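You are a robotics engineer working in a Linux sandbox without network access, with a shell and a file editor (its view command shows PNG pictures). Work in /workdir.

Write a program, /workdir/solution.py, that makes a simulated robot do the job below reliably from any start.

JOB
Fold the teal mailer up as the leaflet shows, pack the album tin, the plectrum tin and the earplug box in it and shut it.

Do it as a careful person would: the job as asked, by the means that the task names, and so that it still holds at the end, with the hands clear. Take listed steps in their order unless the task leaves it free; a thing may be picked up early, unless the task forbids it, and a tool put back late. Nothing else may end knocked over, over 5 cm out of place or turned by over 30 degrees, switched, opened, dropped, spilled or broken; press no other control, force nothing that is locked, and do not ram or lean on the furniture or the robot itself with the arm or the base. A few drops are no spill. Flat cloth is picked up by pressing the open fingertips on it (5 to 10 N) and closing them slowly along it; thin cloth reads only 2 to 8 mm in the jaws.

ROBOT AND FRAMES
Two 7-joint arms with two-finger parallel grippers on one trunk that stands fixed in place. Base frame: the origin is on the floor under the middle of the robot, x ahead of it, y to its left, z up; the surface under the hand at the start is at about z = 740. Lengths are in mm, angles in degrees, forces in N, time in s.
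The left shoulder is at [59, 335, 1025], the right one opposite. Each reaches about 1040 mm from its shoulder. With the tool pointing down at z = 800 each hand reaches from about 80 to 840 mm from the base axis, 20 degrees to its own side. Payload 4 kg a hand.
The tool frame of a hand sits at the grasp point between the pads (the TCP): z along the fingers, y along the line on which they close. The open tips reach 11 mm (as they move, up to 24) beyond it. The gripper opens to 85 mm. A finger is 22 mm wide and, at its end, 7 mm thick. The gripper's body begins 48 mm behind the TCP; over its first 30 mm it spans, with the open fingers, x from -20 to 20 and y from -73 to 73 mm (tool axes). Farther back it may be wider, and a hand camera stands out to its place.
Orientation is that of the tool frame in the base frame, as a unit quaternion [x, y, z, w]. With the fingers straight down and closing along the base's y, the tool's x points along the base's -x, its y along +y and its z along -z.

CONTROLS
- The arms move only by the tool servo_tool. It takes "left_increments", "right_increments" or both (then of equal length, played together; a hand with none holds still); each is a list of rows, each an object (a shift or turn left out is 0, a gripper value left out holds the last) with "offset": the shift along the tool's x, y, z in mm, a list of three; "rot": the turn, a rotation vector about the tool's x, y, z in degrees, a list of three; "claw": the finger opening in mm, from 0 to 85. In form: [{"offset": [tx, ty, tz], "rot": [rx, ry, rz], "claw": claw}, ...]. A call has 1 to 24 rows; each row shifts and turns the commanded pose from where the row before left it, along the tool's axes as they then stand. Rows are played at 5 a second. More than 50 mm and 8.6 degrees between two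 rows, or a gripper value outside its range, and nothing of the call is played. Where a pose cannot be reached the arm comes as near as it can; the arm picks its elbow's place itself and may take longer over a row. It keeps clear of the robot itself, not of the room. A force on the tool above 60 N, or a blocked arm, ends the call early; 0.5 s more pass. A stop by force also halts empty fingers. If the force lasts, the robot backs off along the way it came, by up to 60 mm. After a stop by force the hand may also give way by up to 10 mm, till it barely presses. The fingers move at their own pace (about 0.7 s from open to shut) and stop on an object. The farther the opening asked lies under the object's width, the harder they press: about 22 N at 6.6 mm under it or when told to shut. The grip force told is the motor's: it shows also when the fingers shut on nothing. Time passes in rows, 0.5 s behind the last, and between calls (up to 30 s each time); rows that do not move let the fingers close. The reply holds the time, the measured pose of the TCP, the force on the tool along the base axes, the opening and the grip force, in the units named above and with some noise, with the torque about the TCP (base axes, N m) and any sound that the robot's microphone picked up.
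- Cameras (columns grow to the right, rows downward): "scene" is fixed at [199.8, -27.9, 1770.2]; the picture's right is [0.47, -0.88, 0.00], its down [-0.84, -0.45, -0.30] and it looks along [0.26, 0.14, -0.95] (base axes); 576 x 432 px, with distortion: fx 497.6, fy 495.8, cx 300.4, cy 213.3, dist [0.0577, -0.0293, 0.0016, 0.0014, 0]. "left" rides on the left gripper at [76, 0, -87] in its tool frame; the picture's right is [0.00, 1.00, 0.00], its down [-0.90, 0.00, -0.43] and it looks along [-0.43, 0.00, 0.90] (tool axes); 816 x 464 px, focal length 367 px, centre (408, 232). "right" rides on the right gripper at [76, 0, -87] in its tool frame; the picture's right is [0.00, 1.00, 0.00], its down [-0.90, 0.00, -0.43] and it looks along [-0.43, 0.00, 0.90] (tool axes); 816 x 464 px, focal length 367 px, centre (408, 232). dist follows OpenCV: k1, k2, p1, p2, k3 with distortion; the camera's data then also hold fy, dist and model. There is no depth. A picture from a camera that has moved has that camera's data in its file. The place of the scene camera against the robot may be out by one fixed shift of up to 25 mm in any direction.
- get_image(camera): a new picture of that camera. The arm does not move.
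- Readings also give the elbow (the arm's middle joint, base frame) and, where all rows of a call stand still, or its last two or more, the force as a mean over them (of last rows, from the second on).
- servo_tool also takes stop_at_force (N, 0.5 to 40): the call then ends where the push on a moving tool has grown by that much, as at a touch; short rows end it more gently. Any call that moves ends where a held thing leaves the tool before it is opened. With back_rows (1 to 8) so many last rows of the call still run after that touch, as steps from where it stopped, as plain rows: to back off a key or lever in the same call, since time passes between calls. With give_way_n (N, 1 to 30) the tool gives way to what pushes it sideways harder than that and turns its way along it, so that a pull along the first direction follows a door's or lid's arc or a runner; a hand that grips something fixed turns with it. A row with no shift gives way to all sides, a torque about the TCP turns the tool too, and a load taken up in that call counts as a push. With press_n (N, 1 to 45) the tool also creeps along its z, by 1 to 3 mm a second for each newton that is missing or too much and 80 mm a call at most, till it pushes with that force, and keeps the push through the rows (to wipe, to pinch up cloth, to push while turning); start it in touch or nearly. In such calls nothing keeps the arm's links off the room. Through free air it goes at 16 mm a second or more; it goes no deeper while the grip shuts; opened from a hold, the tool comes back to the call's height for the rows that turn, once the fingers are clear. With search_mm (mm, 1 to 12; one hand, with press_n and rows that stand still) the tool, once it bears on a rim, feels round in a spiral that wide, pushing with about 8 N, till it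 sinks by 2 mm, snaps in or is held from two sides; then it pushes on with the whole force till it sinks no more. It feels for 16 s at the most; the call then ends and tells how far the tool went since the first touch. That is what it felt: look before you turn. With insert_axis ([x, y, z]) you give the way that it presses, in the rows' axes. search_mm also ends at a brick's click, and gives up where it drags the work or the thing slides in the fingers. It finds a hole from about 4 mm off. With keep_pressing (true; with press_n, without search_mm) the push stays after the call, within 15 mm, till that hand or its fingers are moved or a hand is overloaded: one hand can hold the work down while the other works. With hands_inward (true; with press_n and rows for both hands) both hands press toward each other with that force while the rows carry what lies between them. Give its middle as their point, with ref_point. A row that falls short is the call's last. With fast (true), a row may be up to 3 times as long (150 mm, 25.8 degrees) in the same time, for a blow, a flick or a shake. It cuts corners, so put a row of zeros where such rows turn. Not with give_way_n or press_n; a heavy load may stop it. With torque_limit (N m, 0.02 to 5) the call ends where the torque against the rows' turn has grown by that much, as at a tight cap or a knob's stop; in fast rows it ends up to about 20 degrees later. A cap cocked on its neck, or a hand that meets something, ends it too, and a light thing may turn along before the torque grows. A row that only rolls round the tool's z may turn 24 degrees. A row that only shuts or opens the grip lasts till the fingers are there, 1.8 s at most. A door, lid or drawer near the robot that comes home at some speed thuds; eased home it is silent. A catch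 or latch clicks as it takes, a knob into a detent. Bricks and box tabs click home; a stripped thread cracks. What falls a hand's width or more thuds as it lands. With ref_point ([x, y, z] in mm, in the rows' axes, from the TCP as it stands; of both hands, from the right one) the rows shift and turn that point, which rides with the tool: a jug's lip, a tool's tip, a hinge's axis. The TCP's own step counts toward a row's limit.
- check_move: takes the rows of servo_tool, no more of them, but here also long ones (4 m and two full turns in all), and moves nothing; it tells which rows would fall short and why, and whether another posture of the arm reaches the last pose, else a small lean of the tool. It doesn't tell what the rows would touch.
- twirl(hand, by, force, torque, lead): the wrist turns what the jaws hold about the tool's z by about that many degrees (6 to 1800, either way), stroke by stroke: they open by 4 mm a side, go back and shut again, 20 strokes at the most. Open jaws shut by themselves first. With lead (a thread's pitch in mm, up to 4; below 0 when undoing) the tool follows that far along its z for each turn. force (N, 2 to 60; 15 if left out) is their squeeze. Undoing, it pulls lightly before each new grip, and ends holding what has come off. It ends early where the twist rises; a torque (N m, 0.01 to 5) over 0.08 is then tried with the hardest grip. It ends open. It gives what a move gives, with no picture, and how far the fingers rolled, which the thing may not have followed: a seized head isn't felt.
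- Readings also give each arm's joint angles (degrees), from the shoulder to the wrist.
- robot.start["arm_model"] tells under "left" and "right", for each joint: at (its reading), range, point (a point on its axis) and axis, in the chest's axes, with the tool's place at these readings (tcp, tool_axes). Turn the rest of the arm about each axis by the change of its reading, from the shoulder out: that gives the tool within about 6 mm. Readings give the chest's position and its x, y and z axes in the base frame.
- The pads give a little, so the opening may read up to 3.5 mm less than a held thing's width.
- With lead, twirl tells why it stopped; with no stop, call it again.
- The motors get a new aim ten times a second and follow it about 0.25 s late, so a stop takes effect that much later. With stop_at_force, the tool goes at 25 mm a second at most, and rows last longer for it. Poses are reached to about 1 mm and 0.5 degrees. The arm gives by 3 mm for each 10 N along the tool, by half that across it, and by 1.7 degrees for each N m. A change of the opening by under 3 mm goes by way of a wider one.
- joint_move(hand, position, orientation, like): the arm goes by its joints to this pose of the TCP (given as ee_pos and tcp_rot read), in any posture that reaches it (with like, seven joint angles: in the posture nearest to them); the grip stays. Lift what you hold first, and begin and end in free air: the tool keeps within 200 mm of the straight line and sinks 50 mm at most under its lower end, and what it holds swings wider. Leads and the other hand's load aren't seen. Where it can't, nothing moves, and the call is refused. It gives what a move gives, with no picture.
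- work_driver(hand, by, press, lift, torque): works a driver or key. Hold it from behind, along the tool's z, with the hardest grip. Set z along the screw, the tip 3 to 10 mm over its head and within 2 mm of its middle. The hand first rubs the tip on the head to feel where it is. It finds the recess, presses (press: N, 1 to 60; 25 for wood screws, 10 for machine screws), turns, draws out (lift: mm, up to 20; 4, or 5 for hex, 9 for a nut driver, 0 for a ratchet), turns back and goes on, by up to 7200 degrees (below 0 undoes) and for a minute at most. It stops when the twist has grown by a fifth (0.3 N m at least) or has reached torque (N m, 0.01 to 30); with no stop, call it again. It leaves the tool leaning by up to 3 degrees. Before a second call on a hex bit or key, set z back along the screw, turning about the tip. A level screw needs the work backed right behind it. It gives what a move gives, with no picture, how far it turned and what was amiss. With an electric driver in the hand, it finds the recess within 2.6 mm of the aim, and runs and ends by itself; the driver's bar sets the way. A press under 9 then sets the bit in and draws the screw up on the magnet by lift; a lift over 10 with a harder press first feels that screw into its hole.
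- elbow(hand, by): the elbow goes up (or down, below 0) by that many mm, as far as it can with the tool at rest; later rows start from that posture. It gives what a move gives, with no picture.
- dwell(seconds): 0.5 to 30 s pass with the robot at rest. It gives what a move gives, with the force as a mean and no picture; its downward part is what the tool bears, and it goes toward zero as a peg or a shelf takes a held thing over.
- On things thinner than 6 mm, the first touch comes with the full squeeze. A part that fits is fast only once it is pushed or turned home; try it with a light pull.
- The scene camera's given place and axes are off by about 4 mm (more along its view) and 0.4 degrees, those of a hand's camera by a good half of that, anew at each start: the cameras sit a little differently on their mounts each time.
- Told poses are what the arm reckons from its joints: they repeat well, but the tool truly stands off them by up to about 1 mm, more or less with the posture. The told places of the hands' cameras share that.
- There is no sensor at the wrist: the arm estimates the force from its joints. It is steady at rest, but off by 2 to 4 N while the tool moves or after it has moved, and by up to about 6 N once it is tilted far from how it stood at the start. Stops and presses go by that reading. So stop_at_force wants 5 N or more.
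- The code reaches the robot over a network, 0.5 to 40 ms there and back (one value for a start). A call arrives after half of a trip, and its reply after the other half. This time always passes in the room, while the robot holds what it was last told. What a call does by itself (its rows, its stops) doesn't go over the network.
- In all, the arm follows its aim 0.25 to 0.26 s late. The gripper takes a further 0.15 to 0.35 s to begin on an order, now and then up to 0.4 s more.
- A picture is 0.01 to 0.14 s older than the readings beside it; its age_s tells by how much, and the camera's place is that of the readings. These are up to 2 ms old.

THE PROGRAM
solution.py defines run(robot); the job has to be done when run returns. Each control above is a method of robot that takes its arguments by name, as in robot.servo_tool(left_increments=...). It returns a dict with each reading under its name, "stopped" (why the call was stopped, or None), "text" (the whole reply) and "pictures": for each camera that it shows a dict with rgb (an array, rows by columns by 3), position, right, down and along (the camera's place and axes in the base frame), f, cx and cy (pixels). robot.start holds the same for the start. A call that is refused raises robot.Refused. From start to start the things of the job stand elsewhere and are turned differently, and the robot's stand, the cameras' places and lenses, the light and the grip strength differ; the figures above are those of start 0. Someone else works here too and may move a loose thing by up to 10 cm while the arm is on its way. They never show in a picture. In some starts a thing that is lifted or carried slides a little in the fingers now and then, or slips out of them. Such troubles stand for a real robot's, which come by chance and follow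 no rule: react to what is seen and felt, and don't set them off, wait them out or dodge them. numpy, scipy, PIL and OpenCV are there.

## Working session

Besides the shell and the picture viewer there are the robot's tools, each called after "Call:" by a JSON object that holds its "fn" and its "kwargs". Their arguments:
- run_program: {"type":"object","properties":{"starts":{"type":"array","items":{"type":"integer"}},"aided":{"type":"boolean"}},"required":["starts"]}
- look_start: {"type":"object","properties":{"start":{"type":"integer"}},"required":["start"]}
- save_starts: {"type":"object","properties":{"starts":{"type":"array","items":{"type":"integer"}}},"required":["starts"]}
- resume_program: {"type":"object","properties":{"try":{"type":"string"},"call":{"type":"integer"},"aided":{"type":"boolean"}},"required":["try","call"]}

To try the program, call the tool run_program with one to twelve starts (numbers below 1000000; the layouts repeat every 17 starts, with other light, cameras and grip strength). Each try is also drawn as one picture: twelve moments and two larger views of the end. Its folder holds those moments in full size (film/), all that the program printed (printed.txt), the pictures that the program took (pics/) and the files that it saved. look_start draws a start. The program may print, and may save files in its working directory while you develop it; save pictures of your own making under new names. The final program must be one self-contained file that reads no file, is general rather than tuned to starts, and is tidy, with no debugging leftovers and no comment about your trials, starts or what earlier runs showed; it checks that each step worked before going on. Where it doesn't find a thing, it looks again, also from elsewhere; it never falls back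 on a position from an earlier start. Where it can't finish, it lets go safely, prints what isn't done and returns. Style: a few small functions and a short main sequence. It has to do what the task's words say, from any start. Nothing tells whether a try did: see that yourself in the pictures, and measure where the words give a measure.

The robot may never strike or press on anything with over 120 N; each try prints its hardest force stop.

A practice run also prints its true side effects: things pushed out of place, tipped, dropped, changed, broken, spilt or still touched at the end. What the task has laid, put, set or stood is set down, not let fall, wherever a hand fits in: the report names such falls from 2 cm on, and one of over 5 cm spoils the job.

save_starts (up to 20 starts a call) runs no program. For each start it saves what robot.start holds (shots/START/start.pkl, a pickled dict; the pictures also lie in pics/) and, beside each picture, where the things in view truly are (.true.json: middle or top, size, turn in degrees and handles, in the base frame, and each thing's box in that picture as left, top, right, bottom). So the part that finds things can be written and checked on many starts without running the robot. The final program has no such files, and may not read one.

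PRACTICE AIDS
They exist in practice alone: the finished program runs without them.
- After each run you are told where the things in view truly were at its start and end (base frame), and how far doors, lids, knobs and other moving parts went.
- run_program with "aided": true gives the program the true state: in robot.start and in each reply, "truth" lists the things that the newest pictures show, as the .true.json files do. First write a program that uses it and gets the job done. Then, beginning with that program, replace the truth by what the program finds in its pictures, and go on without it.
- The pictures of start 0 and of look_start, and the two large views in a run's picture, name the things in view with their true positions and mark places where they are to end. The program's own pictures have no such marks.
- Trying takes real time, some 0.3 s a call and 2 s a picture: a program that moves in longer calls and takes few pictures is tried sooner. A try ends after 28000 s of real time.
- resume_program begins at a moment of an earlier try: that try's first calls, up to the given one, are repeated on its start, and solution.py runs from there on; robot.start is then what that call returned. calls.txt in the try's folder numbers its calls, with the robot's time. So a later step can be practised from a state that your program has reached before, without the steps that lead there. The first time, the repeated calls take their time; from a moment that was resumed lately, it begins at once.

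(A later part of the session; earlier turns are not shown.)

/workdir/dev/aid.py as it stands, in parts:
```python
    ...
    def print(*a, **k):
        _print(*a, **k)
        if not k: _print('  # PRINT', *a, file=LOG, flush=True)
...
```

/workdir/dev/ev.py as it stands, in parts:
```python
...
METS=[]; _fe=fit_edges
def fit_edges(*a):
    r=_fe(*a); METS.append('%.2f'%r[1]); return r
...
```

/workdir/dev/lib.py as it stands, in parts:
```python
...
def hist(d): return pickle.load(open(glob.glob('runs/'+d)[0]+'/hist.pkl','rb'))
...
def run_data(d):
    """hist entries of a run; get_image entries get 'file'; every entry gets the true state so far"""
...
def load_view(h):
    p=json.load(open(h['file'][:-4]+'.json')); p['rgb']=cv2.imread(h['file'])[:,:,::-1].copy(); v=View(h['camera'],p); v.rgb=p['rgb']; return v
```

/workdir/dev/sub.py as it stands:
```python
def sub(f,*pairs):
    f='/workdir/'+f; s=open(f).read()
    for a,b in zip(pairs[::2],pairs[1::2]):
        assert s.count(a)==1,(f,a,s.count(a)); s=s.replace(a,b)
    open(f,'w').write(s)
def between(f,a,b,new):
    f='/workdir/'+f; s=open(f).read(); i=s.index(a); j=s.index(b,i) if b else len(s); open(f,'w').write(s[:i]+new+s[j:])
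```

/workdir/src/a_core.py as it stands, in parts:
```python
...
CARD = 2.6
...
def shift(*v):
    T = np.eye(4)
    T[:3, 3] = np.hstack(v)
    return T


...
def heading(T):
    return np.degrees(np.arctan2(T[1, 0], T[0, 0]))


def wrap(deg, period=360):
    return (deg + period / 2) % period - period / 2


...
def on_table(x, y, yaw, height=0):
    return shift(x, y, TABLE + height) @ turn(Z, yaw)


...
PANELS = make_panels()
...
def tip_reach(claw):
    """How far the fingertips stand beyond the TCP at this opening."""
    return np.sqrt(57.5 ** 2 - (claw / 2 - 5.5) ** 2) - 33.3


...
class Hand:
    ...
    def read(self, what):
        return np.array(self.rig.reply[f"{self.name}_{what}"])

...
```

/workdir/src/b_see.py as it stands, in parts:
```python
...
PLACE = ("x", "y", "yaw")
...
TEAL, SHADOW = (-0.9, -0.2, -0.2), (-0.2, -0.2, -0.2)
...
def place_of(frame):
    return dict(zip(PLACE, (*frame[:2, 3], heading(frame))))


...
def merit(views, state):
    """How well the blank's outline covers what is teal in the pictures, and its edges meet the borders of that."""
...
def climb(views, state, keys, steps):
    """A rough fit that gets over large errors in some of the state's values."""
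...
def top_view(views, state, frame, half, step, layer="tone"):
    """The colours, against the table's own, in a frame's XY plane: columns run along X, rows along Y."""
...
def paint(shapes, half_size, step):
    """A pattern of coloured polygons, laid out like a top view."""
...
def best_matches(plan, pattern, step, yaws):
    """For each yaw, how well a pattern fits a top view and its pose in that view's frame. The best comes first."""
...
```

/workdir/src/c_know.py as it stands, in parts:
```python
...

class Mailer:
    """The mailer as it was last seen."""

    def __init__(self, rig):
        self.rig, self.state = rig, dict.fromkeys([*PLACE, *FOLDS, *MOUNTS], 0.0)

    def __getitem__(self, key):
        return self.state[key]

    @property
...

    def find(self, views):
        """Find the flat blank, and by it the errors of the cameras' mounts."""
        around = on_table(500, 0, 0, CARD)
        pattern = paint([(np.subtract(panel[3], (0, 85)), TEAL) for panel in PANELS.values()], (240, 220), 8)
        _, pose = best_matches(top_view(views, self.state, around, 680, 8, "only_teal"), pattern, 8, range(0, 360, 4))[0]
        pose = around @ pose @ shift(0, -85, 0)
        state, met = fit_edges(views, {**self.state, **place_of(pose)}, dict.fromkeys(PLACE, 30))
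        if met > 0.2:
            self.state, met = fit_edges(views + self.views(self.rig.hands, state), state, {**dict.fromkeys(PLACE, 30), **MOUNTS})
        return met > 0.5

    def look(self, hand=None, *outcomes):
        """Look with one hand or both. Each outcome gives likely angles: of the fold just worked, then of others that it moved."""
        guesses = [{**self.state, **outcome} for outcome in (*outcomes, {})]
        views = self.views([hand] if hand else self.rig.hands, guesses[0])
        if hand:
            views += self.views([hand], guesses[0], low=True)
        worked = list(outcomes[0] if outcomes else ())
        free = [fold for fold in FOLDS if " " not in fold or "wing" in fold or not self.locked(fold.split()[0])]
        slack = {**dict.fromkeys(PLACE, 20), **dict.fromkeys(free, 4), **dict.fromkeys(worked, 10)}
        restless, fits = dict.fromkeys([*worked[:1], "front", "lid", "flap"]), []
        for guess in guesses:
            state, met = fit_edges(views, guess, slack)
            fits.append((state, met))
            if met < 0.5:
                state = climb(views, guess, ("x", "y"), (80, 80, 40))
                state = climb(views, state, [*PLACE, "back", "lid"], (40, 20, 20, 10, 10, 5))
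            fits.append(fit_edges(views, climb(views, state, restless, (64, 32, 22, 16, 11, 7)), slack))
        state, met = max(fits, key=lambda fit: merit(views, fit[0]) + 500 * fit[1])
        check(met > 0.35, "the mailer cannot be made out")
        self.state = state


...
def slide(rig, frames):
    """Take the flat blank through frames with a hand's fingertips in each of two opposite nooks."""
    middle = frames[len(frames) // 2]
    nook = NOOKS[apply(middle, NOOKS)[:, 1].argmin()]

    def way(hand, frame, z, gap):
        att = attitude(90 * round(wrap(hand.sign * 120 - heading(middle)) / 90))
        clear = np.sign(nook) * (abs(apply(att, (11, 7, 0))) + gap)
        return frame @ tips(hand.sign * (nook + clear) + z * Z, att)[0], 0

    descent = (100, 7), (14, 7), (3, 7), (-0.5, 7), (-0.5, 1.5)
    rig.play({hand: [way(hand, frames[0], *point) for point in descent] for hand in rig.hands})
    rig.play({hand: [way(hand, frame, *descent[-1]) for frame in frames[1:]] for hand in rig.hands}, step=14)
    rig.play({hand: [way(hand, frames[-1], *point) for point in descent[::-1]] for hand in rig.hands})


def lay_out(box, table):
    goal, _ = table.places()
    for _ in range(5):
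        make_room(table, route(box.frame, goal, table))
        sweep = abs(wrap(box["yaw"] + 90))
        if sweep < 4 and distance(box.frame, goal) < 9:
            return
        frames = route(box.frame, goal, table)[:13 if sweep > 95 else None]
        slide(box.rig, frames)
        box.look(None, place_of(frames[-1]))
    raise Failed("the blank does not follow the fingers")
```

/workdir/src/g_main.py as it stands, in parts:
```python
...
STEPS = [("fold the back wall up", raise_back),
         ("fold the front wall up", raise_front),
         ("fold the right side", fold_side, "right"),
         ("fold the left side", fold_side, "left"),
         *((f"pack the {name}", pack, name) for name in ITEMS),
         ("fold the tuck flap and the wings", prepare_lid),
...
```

```bash
cd /workdir; cat > /tmp/a.py <<'E'
exec(open('/workdir/dev/ev.py').read().split("if __name__")[0])
import collections
rows=[]
for d in sorted(glob.glob('runs/0[5-6]*_start*')):
    if not os.path.exists(d+'/hist.pkl'): continue
    try: H=run_data(d[5:])
    except Exception as e: continue
    i=0
    while i<len(H):
        if H[i]['where'][0]=='slide':
            j=i
            while j<len(H) and H[j]['where'][0]=='slide': j+=1
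            h0=H[i]; hm=H[j-2]
            def z(h,s): return h['reply'][s+'_ee_pos'][2]-740-tip_reach(0)
            def f(h,s): return h['reply'][s+'_wrist_force'][2]
            # commanded turn vs true turn
            a0=h0['aim']; a1=hm['aim']
            A0=a0[1] if not isinstance(a0,dict) else a0['right']; A1=a1[1] if not isinstance(a1,dict) else a1['right']
            if isinstance(A0,tuple): A0=A0[0]; A1=A1[0]
            cmd=wrap(heading(A1)-heading(A0)); tr=wrap(H[j-1]['true']['yaw']-H[i-1]['true']['yaw'])
            rows.append((d[5:],round(cmd),round(tr-cmd,1),*[round(v,1) for v in (z(h0,'left'),z(h0,'right'),z(hm,'left'),z(hm,'right'),f(h0,'left'),f(h0,'right'))]))
            i=j
        i+=1
print(len(rows))
E=np.array([r[2:] for r in rows]); print(np.percentile(E,[1,10,50,90,99],axis=0).round(1))
for r in rows:
    if abs(r[2])>3.5: print(r)
E
timeout 550 python3 /tmp/a.py | cut -c1-170
```

```text
  File "/tmp/a.py", line 20, in <module>
    cmd=wrap(heading(A1)-heading(A0)); tr=wrap(H[j-1]['true']['yaw']-H[i-1]['true']['yaw'])
             ~~~~~~~^^^^
  File "src/a_core.py", line 51, in heading
    return np.degrees(np.arctan2(T[1, 0], T[0, 0]))
                                 ~^^^^^^
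TypeError: list indices must be integers or slices, not tuple
```

```bash
cd /workdir && sed -i 's/cmd=wrap(heading(A1)-heading(A0))/A0=np.array(A0);A1=np.array(A1); cmd=wrap(heading(A1)-heading(A0))/' /tmp/a.py && timeout 550 python3 /tmp/a.py | cut -c1-170
```

```text
41
[[-1.1 -0.8 -0.7 -1.3 -0.4 -2.9 -2.5]
 [-0.5 -0.2 -0.2 -0.3 -0.1 -2.  -1.4]
 [ 1.   0.3  0.1  0.2  0.2  0.6  0.8]
 [21.   1.3  0.5  2.8  0.9  3.2  2.3]
 [28.8  1.7  1.   2.9  2.8  4.1  4.3]]
('058_start1008', -87, np.float64(29.8), np.float64(0.7), np.float64(-0.0), np.float64(2.8), np.float64(2.7), -2.2, -1.6)
('058_start1008', -58, np.float64(23.6), np.float64(1.1), np.float64(-0.0), np.float64(2.8), np.float64(2.8), -3.1, 1.0)
('058_start1008', -82, np.float64(9.5), np.float64(1.4), np.float64(-0.1), np.float64(2.9), np.float64(-0.0), -0.5, 0.4)
('062_start1020', -50, np.float64(3.6), np.float64(0.7), np.float64(1.1), np.float64(2.5), np.float64(0.9), 0.6, -1.2)
('062_start1025', -87, np.float64(21.0), np.float64(0.7), np.float64(0.1), np.float64(2.3), np.float64(0.2), 0.2, -0.4)
('062_start1025', -54, np.float64(27.2), np.float64(0.9), np.float64(0.1), np.float64(2.4), np.float64(0.2), -0.2, 1.1)
('062_start1025', -81, np.float64(18.9), np.float64(1.6), np.float64(0.3), np.float64(2.4), np.float64(0.4), 1.2, 1.3)
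('063_start1025', -87, np.float64(10.2), np.float64(-0.5), np.float64(0.2), np.float64(2.0), np.float64(0.1), 0.0, 2.4)
('063_start1042', -87, np.float64(18.8), np.float64(0.9), np.float64(-0.7), np.float64(2.8), np.float64(2.4), -0.7, -0.9)
('063_start1042', -53, np.float64(26.2), np.float64(0.6), np.float64(-0.1), np.float64(2.6), np.float64(-0.3), 0.3, -1.6)
('063_start1042', -79, np.float64(18.8), np.float64(1.1), np.float64(-0.6), np.float64(2.9), np.float64(-0.4), 1.1, -1.1)
```

```bash
cd /workdir && cat dev/m0.py; echo ----; cat dev/build.py; echo ----; ls dev; grep -n "def best_matches" -A16 src/b_see.py; grep -n "def climb" -A16 src/b_see.py; grep -n "def merit" -A16 src/b_see.py
```

```text
----
"""build.py main.py [try call] : solution.py = src parts + aid + dev main"""
import sys,glob,pickle,os
os.chdir('/workdir')
def source(main):
    return ''.join(open(f).read() for f in sorted(glob.glob('src/*.py')))+open('dev/aid.py').read()+open(main).read()
if __name__=='__main__':
    s=source(sys.argv[1])
    if len(sys.argv)>2:
        d=(glob.glob('runs/'+sys.argv[2]) or glob.glob('runs/%03d_*'%int(sys.argv[2])))[0]; n=int(sys.argv[3]); h=next(h for h in pickle.load(open(d+'/hist.pkl','rb')) if h['n']==n)
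        s+='\nCALL0=%d\nRESUME=%r\n'%(n,{k:h[k] for k in ('aim','state','table')}); print(os.path.basename(d),n)
    open('solution.py','w').write(s); compile(s,'s','exec')
----
aid.py
base0.py
build.py
chaos.py
ev.py
evs.sh
feat.py
feat2.py
forces.py
g.sh
ins.py
ins2.py
itemset.py
jl.py
kin.py
last.sh
lg.sh
lib.py
lib1.py
lost.py
m0.py
m1.py
m2.py
m3.py
m4.py
m5.py
m6.py
m7.py
m8.py
mk.sh
ml.sh
mock.py
mont.py
ortho.py
p218.py
reach.py
regr.py
regr2.py
show.py
sim.py
sub.py
t1.py
tab.py
tops.py
und.py
166:def best_matches(plan, pattern, step, yaws):
167-    """For each yaw, how well a pattern fits a top view and its pose in that view's frame. The best comes first."""
168-    found, middle = [], (len(plan) - 1) / 2
169-    for yaw in yaws:
170-        turned = cv2.warpAffine(plan, cv2.getRotationMatrix2D((middle, middle), float(yaw), 1), plan.shape[:2])
171-        size = pattern.shape[1::-1]
172-        likeness = cv2.matchTemplate(turned, pattern, cv2.TM_CCOEFF_NORMED)
173-        contrast = cv2.matchTemplate(turned, pattern, cv2.TM_CCOEFF) / (pattern.var(axis=(0, 1)).sum() * np.prod(size))
174-        _, score, _, corner = cv2.minMaxLoc(likeness * np.clip(contrast / 0.4, 0, 1))
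175-        found.append((score, turn(Z, yaw) @ shift((np.add(corner, np.subtract(size, 1) / 2) - middle) * step, 0)))
176-    return sorted(found, key=lambda match: -match[0])
177-
178-
179-def unshaded(plan, step):
180-    """A top view with its hues and fine detail, but without the broad changes of light and shade."""
181-    light = plan.mean(2)
182-    detail = light - cv2.GaussianBlur(light, (0, 0), 7 / step, borderType=cv2.BORDER_REPLICATE)
133:def climb(views, state, keys, steps):
134-    """A rough fit that gets over large errors in some of the state's values."""
135-    best = merit(views, state)
136-    for step, key, way in itertools.product(steps, keys, (1, -1)):
137-        trial = {**state, key: state[key] + way * step}
138-        if (key in PLACE or -45 < trial[key] < 115) and (score := merit(views, trial)) > best + 3 + step / 2:
139-            best, state = score, trial
140-    return state
141-
142-
143-# ---------------------------------------------------------------- seeing the table
144-
145-def top_view(views, state, frame, half, step, layer="tone"):
146-    """The colours, against the table's own, in a frame's XY plane: columns run along X, rows along Y."""
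147-    ticks = np.arange(-half, half + step / 2, step)
148-    grid = np.dstack([*np.meshgrid(ticks, ticks), np.zeros((len(ticks),) * 2)])
149-    tone, weight = 0, 1e-3
122:def merit(views, state):
123-    """How well the blank's outline covers what is teal in the pictures, and its edges meet the borders of that."""
124-    total = 0
125-    for view in views:
126-        poses, covered = view.panels(state), np.zeros(view.gain.shape, np.uint8)
127-        for name in PANELS:
128-            cv2.fillConvexPoly(covered, np.int32((view.pixels(apply(poses[name], CORNERS[name])) - 1) * 16 / 3), 1, shift=4)
129-        total += view.gain[covered > 0].sum() / 3 + np.interp(abs(match_edges(view, state, 5)[2]), (1, 5), (1, -0.7)).sum()
130-    return total
131-
132-
133-def climb(views, state, keys, steps):
134-    """A rough fit that gets over large errors in some of the state's values."""
135-    best = merit(views, state)
136-    for step, key, way in itertools.product(steps, keys, (1, -1)):
137-        trial = {**state, key: state[key] + way * step}
138-        if (key in PLACE or -45 < trial[key] < 115) and (score := merit(views, trial)) > best + 3 + step / 2:
```

```bash
cd /workdir && python3 - <<'E'
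exec(open('dev/sub.py').read())
sub('src/c_know.py','''    def find(self, views):
        """Find the flat blank, and by it the errors of the cameras' mounts."""
        around = on_table(500, 0, 0, CARD)
        pattern = paint([(np.subtract(panel[3], (0, 85)), TEAL) for panel in PANELS.values()], (240, 220), 8)
        _, pose = best_matches(top_view(views, self.state, around, 680, 8, "only_teal"), pattern, 8, range(0, 360, 4))[0]
        pose = around @ pose @ shift(0, -85, 0)
        state, met = fit_edges(views, {**self.state, **place_of(pose)}, dict.fromkeys(PLACE, 30))
''','''    def find(self, views):
        """Find the flat blank, and by it the errors of the cameras' mounts."""
        state, met = fit_edges(views, spot_blank(views, self.state), dict.fromkeys(PLACE, 30))
''','''            if met < 0.5:
                state = climb(views, guess, ("x", "y"), (80, 80, 40))
                state = climb(views, state, [*PLACE, "back", "lid"], (40, 20, 20, 10, 10, 5))
''','''            if met < 0.5:
                state = track_down(views, guess)
''','''class Mailer:
''','''def spot_blank(views, state):
    """The state with the place at which the flat blank's outline fits the teal on the table best."""
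    around = on_table(500, 0, 0, CARD)
    pattern = paint([(np.subtract(panel[3], (0, 85)), TEAL) for panel in PANELS.values()], (240, 220), 8)
    _, pose = best_matches(top_view(views, state, around, 680, 8, "only_teal"), pattern, 8, range(0, 360, 4))[0]
    return {**state, **place_of(around @ pose @ shift(0, -85, 0))}


def track_down(views, state):
    """A rough state of a mailer that is not where it was thought to be."""
    leads = state, climb(views, state, ("x", "y"), (80, 80, 40)), spot_blank(views, state)
    found = (climb(views, lead, [*PLACE, "back", "lid"], (40, 20, 20, 10, 10, 5)) for lead in leads)
    return max(found, key=lambda trial: merit(views, trial))


class Mailer:
''')
E
cat > dev/lost.py <<'E'
exec(open('/workdir/dev/ev.py').read().split("if __name__")[0])
from multiprocessing import Pool
def A(v,g): return climb(v,g,[*PLACE,'back','lid'],(40,20,20,10,10,5))
def B(v,g): return A(v,climb(v,g,('x','y'),(80,80,40)))
def C(v,g): return track_down(v,g)
cases=[]
H=run_data('062_start1017'); L=[i for i,h in enumerate(H) if 'look' in h and h['n']>70]
cases.append((H[L[0]-1]['state'],H[L[0]-1:L[0]+1],H[L[0]]['true']))
H=run_data('063_start1042')
for i in (57,71): cases.append((H[i]['state'],H[i-1:i+1],H[i]['true']))
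rng=np.random.default_rng(0)
for d in('062_start1014','062_start1021'):
    H=run_data(d); L=[i for i,h in enumerate(H) if 'look' in h and 'state' in h and H[i-1]['camera']=='left' and h['camera']=='right']
    for i in L:
        g=dict(H[i]['state']); a=rng.uniform(0,6.28); r=rng.uniform(40,160); g['x']+=r*np.cos(a); g['y']+=r*np.sin(a); g['yaw']+=rng.uniform(-15,15)*(4 if g['back']<18 else 1.5)
        cases.append((g,H[i-1:i+1],H[i]['state']))
def one(c):
    g,hs,t=c; v=[load_view(h) for h in hs]; o=''
    for f in(A,B,C):
        t0=time.time(); r=f(v,g); dt=time.time()-t0
        s,m=fit_edges(v,climb(v,r,('front','lid','flap'),(64,32,22,16,11,7)),{**dict.fromkeys(PLACE,20),**dict.fromkeys(('front','back','lid','flap'),4)})
        o+='+' if max(abs(wrap(s[k]-t[k])) for k in (*PLACE,'back','lid'))<9 else '!' if m>.35 else '-'
    return o+'%.1f'%dt
cv2.setNumThreads(1)
with Pool(2) as p: R=p.map(one,cases)
print(*R); print([sum(r[k]=='+' for r in R) for k in range(3)],len(R))
E
timeout 560 python3 dev/lost.py
```

```text
-!+3.8 --+4.1 +-+4.1 +++4.1 --+3.9 +++3.6 -++3.9 +++3.7 +++4.3 +++3.8 -++3.8 +++4.0 -++3.9 +++3.7 +++3.6 !++4.1 +++3.9 +++3.7 +++3.7 --+3.4 --+3.5 +++3.7 +!+3.6 +++3.8 +++3.7 ---3.4 -++3.6 +++3.5 -++3.6 -++3.6 !++3.6 -++3.4 +++3.6
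[18, 25, 32] 33
```

```bash
cd /workdir && python3 - <<'E'
exec(open('dev/sub.py').read())
sub('src/c_know.py','''def track_down(views, state):
    """A rough state of a mailer that is not where it was thought to be."""
    leads = state, climb(views, state, ("x", "y"), (80, 80, 40)), spot_blank(views, state)
    found = (climb(views, lead, [*PLACE, "back", "lid"], (40, 20, 20, 10, 10, 5)) for lead in leads)
    return max(found, key=lambda trial: merit(views, trial))
''','''def fits_near(views, guess, slack, restless):
    """A fit close to a guess, and one that lets the restless folds be far from it."""
    close = state, met = fit_edges(views, guess, slack)
    if met < 0.5:
        state = climb(views, guess, [*PLACE, "back", "lid"], (40, 20, 20, 10, 10, 5))
    return close, fit_edges(views, climb(views, state, restless, (64, 32, 22, 16, 11, 7)), slack)
''','''        restless, fits = dict.fromkeys([*worked[:1], "front", "lid", "flap"]), []
        for guess in guesses:
            state, met = fit_edges(views, guess, slack)
            fits.append((state, met))
            if met < 0.5:
                state = track_down(views, guess)
            fits.append(fit_edges(views, climb(views, state, restless, (64, 32, 22, 16, 11, 7)), slack))
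''','''        restless = dict.fromkeys([*worked[:1], "front", "lid", "flap"])
        fits = [fit for guess in guesses for fit in fits_near(views, guess, slack, restless)]
        if max(met for _, met in fits) < 0.55:
            elsewhere = [climb(views, guess, ("x", "y"), (80, 80, 40)) for guess in guesses] + [spot_blank(views, self.state)]
            fits += [fit for guess in elsewhere for fit in fits_near(views, guess, slack, restless)]
''')
E
python3 - <<'E'
s=open('/workdir/dev/lost.py').read()
a=s.index('def one(c)'); 
s=s[:a]+'''def one(c):
    g,hs,t=c; v=[load_view(h) for h in hs]; box=Mailer(FakeRig); box.state=dict(g); box.views=lambda *a:v; t0=time.time(); METS.clear()
    try: box.look()
    except Failed: return '-'
    return ('+' if max(abs(wrap(box[k]-t[k])) for k in (*PLACE,'back','lid'))<9 else '!'+str(METS))+'%.1f'%(time.time()-t0)
cv2.setNumThreads(1)
with Pool(2) as p: R=p.map(one,cases)
print(*R); print(sum(r[0]=='+' for r in R),len(R))
'''
s=s.replace("def C(v,g): return track_down(v,g)\n","")
open('/workdir/dev/lost.py','w').write(s)
E
timeout 300 python3 dev/lost.py; timeout 250 python3 dev/ev.py 062_start1014 | cut -c1-200
```

```text
+6.8 +6.2 +2.4 +2.4 +5.4 +2.0 +6.7 +1.0 +2.2 +2.2 +6.0 +2.1 +5.4 +1.8 +1.8 !['0.05', '0.59']1.8 +1.9 +1.9 +2.0 +5.5 +5.4 +1.9 +1.8 +0.9 +1.8 - +5.2 +1.9 +6.2 +5.0 !['0.04', '0.72']1.8 +5.3 +1.9
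30 33Traceback (most recent call last):
  File "/workdir/dev/ev.py", line 14, in <module>
    for i,h,views in looks(H):
                     ~~~~~^^^
  File "/workdir/dev/ev.py", line 10, in looks
    n=h['look'][1]; yield i,h,[load_view(g) for g in H[i-n+1:i+1]]
                               ~~~~~~~~~^^^
  File "<string>", line 33, in load_view
KeyError: 'file'
```

```bash
cd /workdir && python3 - <<'E'
exec(open('dev/sub.py').read())
sub('src/c_know.py','(3, 7), (-0.5, 7), (-0.5, 1.5)','(3, 7), (-2, 7), (-2, 1.5)','for _ in range(5):\n        make_room','for _ in range(6):\n        make_room')
E
cat > dev/m9.py <<'E'

STEPS[:] = [("lay out", lay_out)]
E
python3 dev/build.py dev/m9.py; cat dev/aid.py | head -60 | cut -c1-200
```

```text
# ================= practice only: logging and true state
import pickle, sys
LOG = sys.stdout if 'MOCK' in globals() else open('log.txt', 'w')
def log(*a):
    print(*[' '.join('%.1f' % v for v in x).join('[]') if isinstance(x, np.ndarray) else '%.1f' % x if isinstance(x, float) else x for x in a], file=LOG, flush=True)
TRUE_NAMES = {'front wall': 'front', 'back wall': 'back', 'lid': 'lid', 'tuck flap': 'flap'}
for _s in ('left', 'right'):
    TRUE_NAMES.update({f'{_s} {a}': f'{_s} {b}' for a, b in {'front ear': 'front ear', 'back ear': 'back ear', 'lid wing': 'wing', 'outer wall': 'wall', 'wall top': 'top', 'inner wall': 'inner'}.items
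SHORT = {n: n if ' ' not in n else n[0].upper() + {'front ear': 'fe', 'back ear': 'be'}.get(n.split(' ', 1)[1], n.split()[1]) for n in PANELS}
def true_state(reply):
    if 'mock' in reply:
        T, folds, items = reply['mock']
        return on_table(*T[:2, 3], heading(T)), folds, items, np.degrees(np.arccos(min(1, T[2, 2])))
    things = {t['name']: t for t in reply.get('truth') or []}
    if 'teal mailer' not in things: return None, {TRUE_NAMES[n[12:]]: t['now'] for n, t in things.items() if n[12:] in TRUE_NAMES}, {}, 0
    parts = {TRUE_NAMES[n[12:]]: t for n, t in things.items() if n[12:] in TRUE_NAMES}
    folds = {n: t['now'] for n, t in parts.items()}
    m = things['teal mailer']; a = [0j]; b = [complex(*m['centre'][:2])]; poses = panel_poses(np.eye(4), folds)
    for n, t in parts.items():
        p = PANELS[n][0]
        while p in folds: p = PANELS[p][0]
        if p != 'floor': continue
        y = {'front ear': -90.2, 'back ear': 90.2, 'wing': 175.9}.get(n.split(' ', 1)[-1], PANELS[n][1][1])
        a.append(complex(*apply(poses[n], (PANELS[n][1][0], y, 1.3))[:2])); b.append(complex(*t['pivot'][:2]))
    a, b = np.array(a), np.array(b); q = np.sum((b - b.mean()) * np.conj(a - a.mean())) + 3300 * np.exp(1j * np.radians(m['yaw'])); q /= abs(q); o = b.mean() - q * a.mean()
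    items = {n: shift(t['centre']) @ turn(Z, t['yaw']) @ turn(X, t['tilt']) for n, t in things.items() if n in ('album tin', 'plectrum tin', 'earplug box')}
    return on_table(o.real, o.imag, np.degrees(np.angle(q))), folds, items, m['tilt']
_call = Rig.call
HIST = []; SEEN = {}; TRUE = {'F': None, 'folds': {}, 'items': {}}; DEV = {}
def logged(self, control, **kw):
    r = _call(self, control, **kw); F, folds, items, tilt = true_state(r)
    TRUE['folds'].update(folds); TRUE['items'].update(items); TRUE['F'] = F if F is not None else TRUE['F']
    box, table = DEV.get('box'), DEV.get('table')
    if HIST and box is not None: HIST[-1].update(state={k: float(v) for k, v in box.state.items()}, table=pickle.dumps({k: v for k, v in vars(table).items() if k != 'box'}))
    HIST.append({'n': CALL0 + len(HIST) + 1, 'control': control, 'reply': {k: v for k, v in r.items() if k not in ('pictures', 'arm_model')}, 'aim': {h.name: (h.aim.tolist(), float(h.claw)) for h in s
                 'where': [f.f_code.co_name for f in iter_frames() if f.f_code.co_name not in ('logged', 'chaos_play', 'play', 'go', 'wait', '<genexpr>', '<listcomp>', 'iter_frames', 'view', 'views', 
    out = [HIST[-1]['n'], '%.0fs' % r['clock'], HIST[-1]['where'][0]]
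    G = F if F is not None else box.frame if box is not None else np.eye(4)
    for h in self.hands:
        if h.name + '_increments' in kw and out[2] not in ('look', 'search'):
            w = float(h.read('gripper_width'))
            out += [h.name[0].upper(), apply(np.linalg.inv(G) @ h.pose(), (0, 0, tip_reach(w))), 'e', G[:3, :3].T @ (h.pose() - h.aim)[:3, 3], 'w', w]
            if 'mock' not in r: out += ['F', G[:3, :3].T @ h.read('wrist_force')]
    if F is not None:
        now = np.array([*F[:2, 3], heading(F), tilt])
        if np.abs(now - SEEN.get('pose', 0)).max() > 1.2: out += ['BOX', now]; SEEN['pose'] = now
    for n, a in folds.items():
        if abs(a - SEEN.get(n, 0)) > 1.5: out.append('%s=%.0f' % (SHORT[n], a)); SEEN[n] = a
    for n, T in items.items():
        if n not in SEEN or distance(T, SEEN[n]) > 4: out += [n[:3], T[:3, 3] - TABLE * Z]; SEEN[n] = T
    out += ['!' + l[:170] for l in r['text'].split('\n') if l and not l.startswith(('left_', 'right_', 'chest', 'clock', 'taken')) and 'joints allow' not in l and 'mean' not in l]
    out += ['{%s %.0f}' % kv for kv in r.get('notes', {}).items() if kv[0][0] == '!' or ('pad' not in kv[0] and 'finger' not in kv[0] and kv[1] > .05)]
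    if len(out) > 3: log(*out)
    return r
def iter_frames():
    f = sys._getframe()
    while f: yield f; f = f.f_back
Rig.call = logged
def truth_now():
```

```bash
cd /workdir && sed -i "s/\[load_view(g) for g in H\[i-n+1:i+1\]\]/[load_view(g) for g in [g for g in H[:i+1] if 'file' in g][-n:]]/" dev/ev.py && timeout 400 python3 dev/ev.py 062_start1014 | cut -c1-200
```

```text
  52 raise_back 0.60 0.61 0.05 0.60 back:41+3
062_start1014 mean [ 2.6 -0.1 -0.1  0.3  0.8] sd [0.5 0.3 0.1 0.6 0.7] met 0.87 1.8s
```

Call:
{"fn": "run_program", "kwargs": {"starts": [1042,1025,1008,1020], "aided": true}}

```text
start 1042: the program ran to its end; ended at 109 s after 52 calls; force stops 0; side effects: none; picture: runs/064_start1042/film.png
truly, at the start (base frame, mm): teal mailer middle [606.0, 45.0, 741.0], turned 84.0 degrees; album tin middle [472.0, 372.0, 748.0], turned -73.0 degrees; teal mailer inside top [602.0, 45.0, 743.0], turned 84.0 degrees; plectrum tin middle [631.0, 377.0, 748.0], turned 129.0 degrees; earplug box middle [405.0, -175.0, 748.0], turned -42.0 degrees; teal mailer left inner wall middle [587.0, -151.0, 741.0], turned to 0.0 degrees (shut 90.0, open 0.0); teal mailer left wall top middle [591.0, -112.0, 741.0], turned to 0.0 degrees (shut 90.0, open 0.0); teal mailer left back ear middle [509.0, -50.0, 741.0], turned to 0.0 degrees (shut 90.0, open 0.0); teal mailer left outer wall middle [595.0, -74.0, 741.0], turned to -0.0 degrees (shut 90.0, open 0.0); teal mailer left lid wing middle [421.0, -36.0, 741.0], turned to 0.0 degrees (shut 90.0, open 0.0); teal mailer left front ear middle [684.0, -67.0, 741.0], turned to -0.0 degrees (shut 90.0, open 0.0); teal mailer back wall middle [517.0, 53.0, 741.0], turned to -0.0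 degrees (shut 90.0, open 0.0); teal mailer lid middle [430.0, 62.0, 741.0], turned to -0.0 degrees (shut 90.0, open 0.0); teal mailer front wall middle [695.0, 36.0, 741.0], turned to 0.0 degrees (shut 90.0, open 0.0); key switch middle [537.0, -395.0, 754.0], turned -90.0 degrees; key switch middle [487.0, -395.0, 754.0], turned -90.0 degrees
truly, at the end (base frame, mm): teal mailer middle [394.0, -40.0, 742.0], turned -89.0 degrees; album tin middle [470.0, 437.0, 748.0], turned 179.0 degrees; teal mailer inside top [398.0, -40.0, 743.0], turned -89.0 degrees; plectrum tin middle [631.0, 377.0, 748.0], turned 129.0 degrees; earplug box middle [692.0, -253.0, 748.0], turned 0.0 degrees; teal mailer left inner wall middle [391.0, 156.0, 742.0], turned to 0.0 degrees (shut 90.0, open 0.0); teal mailer right inner wall middle [398.0, -236.0, 742.0], turned to 0.0 degrees (shut 90.0, open 0.0); teal mailer right wall top middle [397.0, -198.0, 742.0], turned to 0.0 degrees (shut 90.0, open 0.0); teal mailer left wall top middle [391.0, 117.0, 742.0], turned to 0.0 degrees (shut 90.0, open 0.0); key switch middle [487.0, -395.0, 754.0], turned -90.0 degrees; teal mailer right outer wall middle [396.0, -159.0, 742.0], turned to 0.0 degrees (shut 90.0, open 0.0); teal mailer left outer wall middle [392.0, 79.0, 742.0], turned to -0.0 degrees (shut 90.0, open 0.0); key switch middle [487.0, -425.0, 754.0], turned -90.0 degrees; teal mailer right front ear middle [308.0, -146.0, 742.0], turned to 0.0 degrees (shut 90.0, open 0.0); teal mailer left front ear middle [304.0, 62.0, 742.0], turned to 0.3 degrees (shut 90.0, open 0.0); key switch middle [487.0, -455.0, 754.0], turned -90.0 degrees
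truly, parts that move: teal mailer left inner wall turns from 90 (shut) to 0 (open) degrees: 0 at the start, 0 to 0 on the way, 0 at the end; teal mailer left wall top turns from 90 (shut) to 0 (open) degrees: 0 at the start, 0 to 0 on the way, 0 at the end; teal mailer left back ear turns from 90 (shut) to 0 (open) degrees: 0 at the start, 0 to 0.1 on the way, 0 at the end; teal mailer left outer wall turns from 90 (shut) to 0 (open) degrees: -0 at the start, -0 to -0 on the way, -0 at the end; teal mailer left lid wing turns from 90 (shut) to 0 (open) degrees: 0 at the start, 0 to 0.1 on the way, 0 at the end; teal mailer left front ear turns from 90 (shut) to 0 (open) degrees: -0 at the start, -0 to 0.3 on the way, 0.3 at the end; teal mailer back wall turns from 90 (shut) to 0 (open) degrees: -0 at the start, -0 to -0 on the way, -0 at the end; teal mailer lid turns from 90 (shut) to 0 (open) degrees: -0 at the start, -0 to -0 on the way, 0 at the end
The mailer is folded, packed and shut.

start 1025: the program ran to its end; ended at 124 s after 62 calls; force stops 0; side effects: none; picture: runs/064_start1025/film.png
truly, at the start (base frame, mm): teal mailer middle [606.0, 45.0, 741.0], turned 84.0 degrees; album tin middle [472.0, 372.0, 748.0], turned -73.0 degrees; teal mailer inside top [602.0, 45.0, 743.0], turned 84.0 degrees; plectrum tin middle [631.0, 377.0, 748.0], turned 129.0 degrees; earplug box middle [405.0, -175.0, 748.0], turned -42.0 degrees; teal mailer left lid wing middle [421.0, -36.0, 741.0], turned to 0.0 degrees (shut 90.0, open 0.0); teal mailer left back ear middle [509.0, -50.0, 741.0], turned to 0.0 degrees (shut 90.0, open 0.0); teal mailer lid middle [430.0, 62.0, 741.0], turned to -0.0 degrees (shut 90.0, open 0.0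); teal mailer back wall middle [517.0, 53.0, 741.0], turned to -0.0 degrees (shut 90.0, open 0.0); teal mailer left outer wall middle [595.0, -74.0, 741.0], turned to -0.0 degrees (shut 90.0, open 0.0); teal mailer left wall top middle [591.0, -112.0, 741.0], turned to 0.0 degrees (shut 90.0, open 0.0); teal mailer left inner wall middle [587.0, -151.0, 741.0], turned to 0.0 degrees (shut 90.0, open 0.0); teal mailer tuck flap middle [346.0, 70.0, 741.0], turned to -0.0 degrees (shut 90.0, open 0.0); teal mailer right lid wing middle [440.0, 160.0, 741.0], turned to 0.0 degrees (shut 90.0, open 0.0); teal mailer right back ear middle [529.0, 157.0, 741.0], turned to 0.0 degrees (shut 90.0, open 0.0); teal mailer left front ear middle [684.0, -67.0, 741.0], turned to -0.0 degrees (shut 90.0, open 0.0)
truly, at the end (base frame, mm): teal mailer middle [394.0, -40.0, 742.0], turned -89.0 degrees; album tin middle [476.0, 437.0, 748.0], turned 179.0 degrees; teal mailer inside top [398.0, -40.0, 743.0], turned -89.0 degrees; plectrum tin middle [631.0, 377.0, 748.0], turned 129.0 degrees; earplug box middle [686.0, -253.0, 748.0], turned 1.0 degrees; teal mailer right inner wall middle [397.0, -236.0, 742.0], turned to 0.0 degrees (shut 90.0, open 0.0); teal mailer left inner wall middle [390.0, 156.0, 742.0], turned to 0.0 degrees (shut 90.0, open 0.0); teal mailer right wall top middle [396.0, -198.0, 742.0], turned to 0.5 degrees (shut 90.0, open 0.0); teal mailer left wall top middle [391.0, 118.0, 742.0], turned to 0.0 degrees (shut 90.0, open 0.0); key switch middle [487.0, -395.0, 754.0], turned -90.0 degrees; teal mailer right outer wall middle [395.0, -159.0, 742.0], turned to 0.0 degrees (shut 90.0, open 0.0); teal mailer left outer wall middle [392.0, 79.0,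 742.0], turned to -0.0 degrees (shut 90.0, open 0.0); key switch middle [487.0, -425.0, 754.0], turned -90.0 degrees; teal mailer right front ear middle [307.0, -146.0, 742.0], turned to 0.0 degrees (shut 90.0, open 0.0); teal mailer left front ear middle [304.0, 62.0, 742.0], turned to 0.1 degrees (shut 90.0, open 0.0); key switch middle [487.0, -455.0, 754.0], turned -90.0 degrees
truly, parts that move: teal mailer left lid wing turns from 90 (shut) to 0 (open) degrees: 0 at the start, 0 to 0 on the way, 0 at the end; teal mailer left back ear turns from 90 (shut) to 0 (open) degrees: 0 at the start, 0 to 0.2 on the way, 0.2 at the end; teal mailer lid turns from 90 (shut) to 0 (open) degrees: -0 at the start, -0 to -0 on the way, 0 at the end; teal mailer back wall turns from 90 (shut) to 0 (open) degrees: -0 at the start, -0 to -0 on the way, -0 at the end; teal mailer left outer wall turns from 90 (shut) to 0 (open) degrees: -0 at the start, -0 to -0 on the way, -0 at the end; teal mailer left wall top turns from 90 (shut) to 0 (open) degrees: 0 at the start, 0 to 0 on the way, 0 at the end; teal mailer left inner wall turns from 90 (shut) to 0 (open) degrees: 0 at the start, 0 to 0 on the way, 0 at the end; teal mailer tuck flap turns from 90 (shut) to 0 (open) degrees: -0 at the start, -0 to -0 on the way, -0 at the end
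The mailer is folded, packed and shut.

start 1008: the program ran to its end; ended at 122 s after 52 calls; force stops 0; side effects: none; picture: runs/064_start1008/film.png
truly, at the start (base frame, mm): teal mailer middle [606.0, 44.0, 741.0], turned 84.0 degrees; album tin middle [472.0, 372.0, 748.0], turned -73.0 degrees; teal mailer inside top [602.0, 45.0, 743.0], turned 84.0 degrees; plectrum tin middle [631.0, 377.0, 748.0], turned 129.0 degrees; earplug box middle [405.0, -175.0, 748.0], turned -42.0 degrees; teal mailer left back ear middle [509.0, -51.0, 741.0], turned to 0.0 degrees (shut 90.0, open 0.0); teal mailer left wall top middle [591.0, -113.0, 741.0], turned to 0.0 degrees (shut 90.0, open 0.0); teal mailer left outer wall middle [595.0, -74.0, 741.0], turned to -0.0 degrees (shut 90.0, open 0.0); teal mailer left inner wall middle [587.0, -151.0, 741.0], turned to 0.0 degrees (shut 90.0, open 0.0); teal mailer left lid wing middle [421.0, -36.0, 741.0], turned to 0.0 degrees (shut 90.0, open 0.0); teal mailer right inner wall middle [625.0, 240.0, 741.0], turned to 0.0 degrees (shut 90.0, open 0.0); teal mailer left front ear middle [684.0, -68.0, 741.0], turned to -0.0 degrees (shut 90.0, open 0.0); teal mailer back wall middle [517.0, 53.0, 741.0], turned to -0.0 degrees (shut 90.0, open 0.0); teal mailer right wall top middle [622.0, 202.0, 741.0], turned to 0.0 degrees (shut 90.0, open 0.0); teal mailer right back ear middle [529.0, 156.0, 741.0], turned to 0.0 degrees (shut 90.0, open 0.0); teal mailer lid middle [430.0, 62.0, 741.0], turned to -0.0 degrees (shut 90.0, open 0.0)
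truly, at the end (base frame, mm): teal mailer middle [398.0, -40.0, 742.0], turned -88.0 degrees; album tin middle [475.0, 437.0, 748.0], turned -179.0 degrees; teal mailer inside top [402.0, -39.0, 743.0], turned -88.0 degrees; plectrum tin middle [631.0, 377.0, 748.0], turned 129.0 degrees; earplug box middle [685.0, -253.0, 748.0], turned 0.0 degrees; teal mailer left inner wall middle [392.0, 156.0, 742.0], turned to 0.0 degrees (shut 90.0, open 0.0); teal mailer right inner wall middle [403.0, -236.0, 742.0], turned to -0.0 degrees (shut 90.0, open 0.0); teal mailer left wall top middle [393.0, 118.0, 742.0], turned to 0.0 degrees (shut 90.0, open 0.0); teal mailer right wall top middle [402.0, -197.0, 742.0], turned to 0.0 degrees (shut 90.0, open 0.0); key switch middle [487.0, -395.0, 754.0], turned -90.0 degrees; teal mailer left outer wall middle [394.0, 79.0, 742.0], turned to -0.0 degrees (shut 90.0, open 0.0); key switch middle [487.0, -425.0, 754.0], turned -90.0 degrees; teal mailer right outer wall middle [401.0, -159.0, 742.0], turned to 0.0 degrees (shut 90.0, open 0.0); teal mailer right front ear middle [313.0, -146.0, 742.0], turned to -0.0 degrees (shut 90.0, open 0.0); teal mailer left front ear middle [307.0, 62.0, 742.0], turned to 0.0 degrees (shut 90.0, open 0.0); key switch middle [487.0, -455.0, 754.0], turned -90.0 degrees
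truly, parts that move: teal mailer left back ear turns from 90 (shut) to 0 (open) degrees: 0 at the start, 0 to 0 on the way, 0 at the end; teal mailer left wall top turns from 90 (shut) to 0 (open) degrees: 0 at the start, 0 to 0 on the way, 0 at the end; teal mailer left outer wall turns from 90 (shut) to 0 (open) degrees: -0 at the start, -0 to -0 on the way, -0 at the end; teal mailer left inner wall turns from 90 (shut) to 0 (open) degrees: 0 at the start, 0 to 0 on the way, 0 at the end; teal mailer left lid wing turns from 90 (shut) to 0 (open) degrees: 0 at the start, 0 to 0 on the way, 0 at the end; teal mailer right inner wall turns from 90 (shut) to 0 (open) degrees: 0 at the start, 0 to 0 on the way, -0 at the end; teal mailer left front ear turns from 90 (shut) to 0 (open) degrees: -0 at the start, -0 to 0.3 on the way, 0 at the end; teal mailer back wall turns from 90 (shut) to 0 (open) degrees: -0 at the start, -0 to -0 on the way, -0 at the end
The mailer is folded, packed and shut.

start 1020: the program ran to its end; ended at 87 s after 45 calls; force stops 0; side effects: none; picture: runs/064_start1020/film.png
truly, at the start (base frame, mm): teal mailer middle [502.0, -71.0, 741.0], turned -40.0 degrees; album tin middle [371.0, 342.0, 748.0], turned -149.0 degrees; teal mailer inside top [505.0, -68.0, 743.0], turned -40.0 degrees; plectrum tin middle [530.0, 225.0, 748.0], turned 132.0 degrees; earplug box middle [585.0, -318.0, 748.0], turned -102.0 degrees; teal mailer left lid wing middle [541.0, 127.0, 741.0], turned to 0.0 degrees (shut 90.0, open 0.0); teal mailer left back ear middle [480.0, 63.0, 741.0], turned to 0.0 degrees (shut 90.0, open 0.0); teal mailer front wall middle [444.0, -139.0, 741.0], turned to 0.0 degrees (shut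 90.0, open 0.0); teal mailer lid middle [617.0, 64.0, 741.0], turned to -0.0 degrees (shut 90.0, open 0.0); teal mailer tuck flap middle [671.0, 128.0, 741.0], turned to -0.0 degrees (shut 90.0, open 0.0); teal mailer right front ear middle [524.0, -206.0, 741.0], turned to -0.0 degrees (shut 90.0, open 0.0); teal mailer left inner wall middle [352.0, 55.0, 741.0], turned to 0.0 degrees (shut 90.0, open 0.0); teal mailer left front ear middle [366.0, -71.0, 741.0], turned to -0.0 degrees (shut 90.0, open 0.0); teal mailer left wall top middle [381.0, 31.0, 741.0], turned to 0.0 degrees (shut 90.0, open 0.0); teal mailer back wall middle [560.0, -3.0, 741.0], turned to -0.0 degrees (shut 90.0, open 0.0); teal mailer left outer wall middle [411.0, 6.0, 741.0], turned to -0.0 degrees (shut 90.0, open 0.0)
truly, at the end (base frame, mm): teal mailer middle [372.0, -29.0, 742.0], turned -88.0 degrees; album tin middle [371.0, 342.0, 748.0], turned -149.0 degrees; teal mailer inside top [376.0, -29.0, 743.0], turned -88.0 degrees; plectrum tin middle [602.0, 307.0, 748.0], turned 0.0 degrees; earplug box middle [601.0, -353.0, 748.0], turned 0.0 degrees; teal mailer left inner wall middle [365.0, 167.0, 742.0], turned to 0.0 degrees (shut 90.0, open 0.0); teal mailer right inner wall middle [379.0, -225.0, 742.0], turned to 0.0 degrees (shut 90.0, open 0.0); teal mailer left wall top middle [367.0, 129.0, 742.0], turned to 0.0 degrees (shut 90.0, open 0.0); teal mailer right wall top middle [378.0, -187.0, 742.0], turned to 0.0 degrees (shut 90.0, open 0.0); teal mailer left outer wall middle [368.0, 90.0, 742.0], turned to 0.0 degrees (shut 90.0, open 0.0); teal mailer right outer wall middle [377.0, -148.0, 742.0], turned to 0.0 degrees (shut 90.0, open 0.0); teal mailer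 right front ear middle [288.0, -136.0, 742.0], turned to 0.0 degrees (shut 90.0, open 0.0); teal mailer left front ear middle [281.0, 72.0, 742.0], turned to 0.0 degrees (shut 90.0, open 0.0); key switch middle [437.0, -495.0, 754.0], turned -90.0 degrees; teal mailer left back ear middle [457.0, 78.0, 742.0], turned to 0.0 degrees (shut 90.0, open 0.0); teal mailer right back ear middle [464.0, -130.0, 742.0], turned to 0.0 degrees (shut 90.0, open 0.0)
truly, parts that move: teal mailer left lid wing turns from 90 (shut) to 0 (open) degrees: 0 at the start, 0 to 0 on the way, 0 at the end; teal mailer left back ear turns from 90 (shut) to 0 (open) degrees: 0 at the start, 0 to 0 on the way, 0 at the end; teal mailer front wall turns from 90 (shut) to 0 (open) degrees: 0 at the start, 0 to 0 on the way, 0 at the end; teal mailer lid turns from 90 (shut) to 0 (open) degrees: -0 at the start, -0 to -0 on the way, -0 at the end; teal mailer tuck flap turns from 90 (shut) to 0 (open) degrees: -0 at the start, -0 to -0 on the way, -0 at the end; teal mailer right front ear turns from 90 (shut) to 0 (open) degrees: -0 at the start, -0 to -0 on the way, 0 at the end; teal mailer left inner wall turns from 90 (shut) to 0 (open) degrees: 0 at the start, 0 to 0 on the way, 0 at the end; teal mailer left front ear turns from 90 (shut) to 0 (open) degrees: -0 at the start, -0 to -0 on the way, 0 at the end
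The mailer is folded, packed and shut.
```

```bash
cd /workdir && sed -i "s#runs/0\[5-6\]\*_start\*#runs/'+sys.argv[1]+'_start*#; s/if abs(r\[2\])>3.5: print(r)/print(*r)/" /tmp/a.py && cp /tmp/a.py dev/slides.py && python3 dev/slides.py 064; grep -h "slide" runs/064_start1042/log.txt runs/064_start1020/log.txt | cut -c1-260
```

```text
8
[[ 0.9 -0.5 -0.7 -0.5 -0.5  0.   0.8]
 [ 1.  -0.4 -0.6 -0.4 -0.3  0.1  0.9]
 [ 1.1 -0.2 -0.  -0.1 -0.   1.4  1.8]
 [ 5.3 -0.   0.2  0.5  0.1  3.1  3.5]
 [12.6  0.2  0.2  1.7  0.1  3.6  3.5]]
064_start1008 -87 1.1 -0.1 -0.3 -0.1 0.1 1.4 1.3
064_start1008 -88 1.6 -0.2 -0.0 -0.0 -0.0 2.0 3.5
064_start1020 -50 1.9 -0.3 -0.1 -0.5 -0.0 3.7 1.7
064_start1025 -87 13.4 -0.2 0.2 1.8 0.1 0.6 3.5
064_start1025 -50 1.1 -0.5 0.1 -0.2 0.1 0.2 2.0
064_start1025 -51 0.9 -0.2 0.2 -0.3 -0.0 1.3 2.5
064_start1042 -87 1.1 0.2 -0.6 -0.1 -0.5 2.8 0.9
064_start1042 -88 1.1 -0.1 -0.7 -0.0 -0.2 0.0 0.8
39 74s slide L [141.6 63.4 0.2] e [-0.0 0.7 2.2] w 0.0 F [1.8 -0.1 2.8] R [-137.1 -68.9 -0.6] e [0.2 -1.2 1.4] w 0.0 F [-2.2 -2.3 0.9]
40 79s slide L [140.6 63.4 0.3] e [7.4 7.2 2.3] w 0.0 F [13.3 7.0 0.3] R [-135.4 -67.0 -0.2] e [-7.5 -6.4 1.8] w 0.0 F [-7.4 -10.8 6.3] BOX [496.4 -19.0 9.8 0.0]
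41 81s slide L [140.9 61.9 -0.1] e [-1.6 -0.1 1.9] w 0.0 F [2.4 2.4 2.1] R [-137.9 -66.1 -0.5] e [-0.2 -0.9 1.5] w 0.0 F [2.0 -2.8 5.3] BOX [473.0 2.0 -2.1 0.0]
42 83s slide L [147.5 67.3 101.7] e [-0.6 -0.1 1.7] w 0.0 F [2.0 -0.6 -0.4] R [-142.9 -70.8 100.4] e [0.3 -0.2 0.4] w 0.0 F [-1.0 -0.7 -1.8]
46 95s slide L [-138.3 66.8 -0.1] e [-0.7 -0.0 1.9] w 0.0 F [0.6 0.3 0.0] R [141.5 -61.8 -0.7] e [-0.1 1.2 1.3] w 0.0 F [-0.0 -1.5 0.8]
47 100s slide L [-136.6 67.5 -0.2] e [-11.3 5.2 1.8] w 0.0 F [-16.5 6.4 3.7] R [140.4 -60.9 -0.4] e [8.5 -2.6 1.6] w 0.0 F [13.9 -2.0 4.9] BOX [442.5 -40.8 -70.4 0.0]
48 103s slide L [-136.2 66.5 -0.0] e [0.3 -0.9 2.0] w 0.0 F [-0.3 1.6 1.6] R [140.9 -67.3 -0.2] e [0.8 0.4 1.8] w 0.0 F [0.5 3.2 1.8] BOX [394.1 -40.3 -89.0 0.0]
49 105s slide L [-141.7 72.7 102.5] e [0.2 -0.4 2.5] w 0.0 F [0.8 0.5 -0.8] R [145.9 -73.0 100.7] e [0.4 0.3 0.7] w 0.0 F [0.4 0.6 -1.6]
39 74s slide L [-137.8 66.6 -0.3] e [-0.8 -0.1 1.7] w 0.0 F [-2.7 3.2 3.7] R [142.0 -63.5 -0.1] e [0.1 0.0 1.9] w 0.0 F [-0.6 -1.0 1.7]
40 80s slide L [-137.2 67.6 -0.5] e [-2.0 0.6 1.5] w 0.0 F [-4.9 -0.2 3.3] R [141.1 -76.6 0.2] e [1.2 -1.4 2.2] w 0.0 F [1.0 -0.6 0.8] BOX [398.9 -39.2 -77.1 0.0]
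41 81s slide L [-136.1 66.8 -0.5] e [-2.0 0.3 1.5] w 0.0 F [-4.4 -0.5 4.0] R [140.6 -74.2 -0.0] e [0.7 -0.4 2.0] w 0.0 F [0.3 0.7 0.7] BOX [372.5 -29.0 -87.9 0.0]
42 83s slide L [-139.5 72.0 100.8] e [-0.0 -0.2 0.8] w 0.0 F [-2.5 -1.4 -1.3] R [146.2 -79.3 101.6] e [0.8 -0.5 1.6] w 0.0 F [1.2 -2.3 0.1]
```

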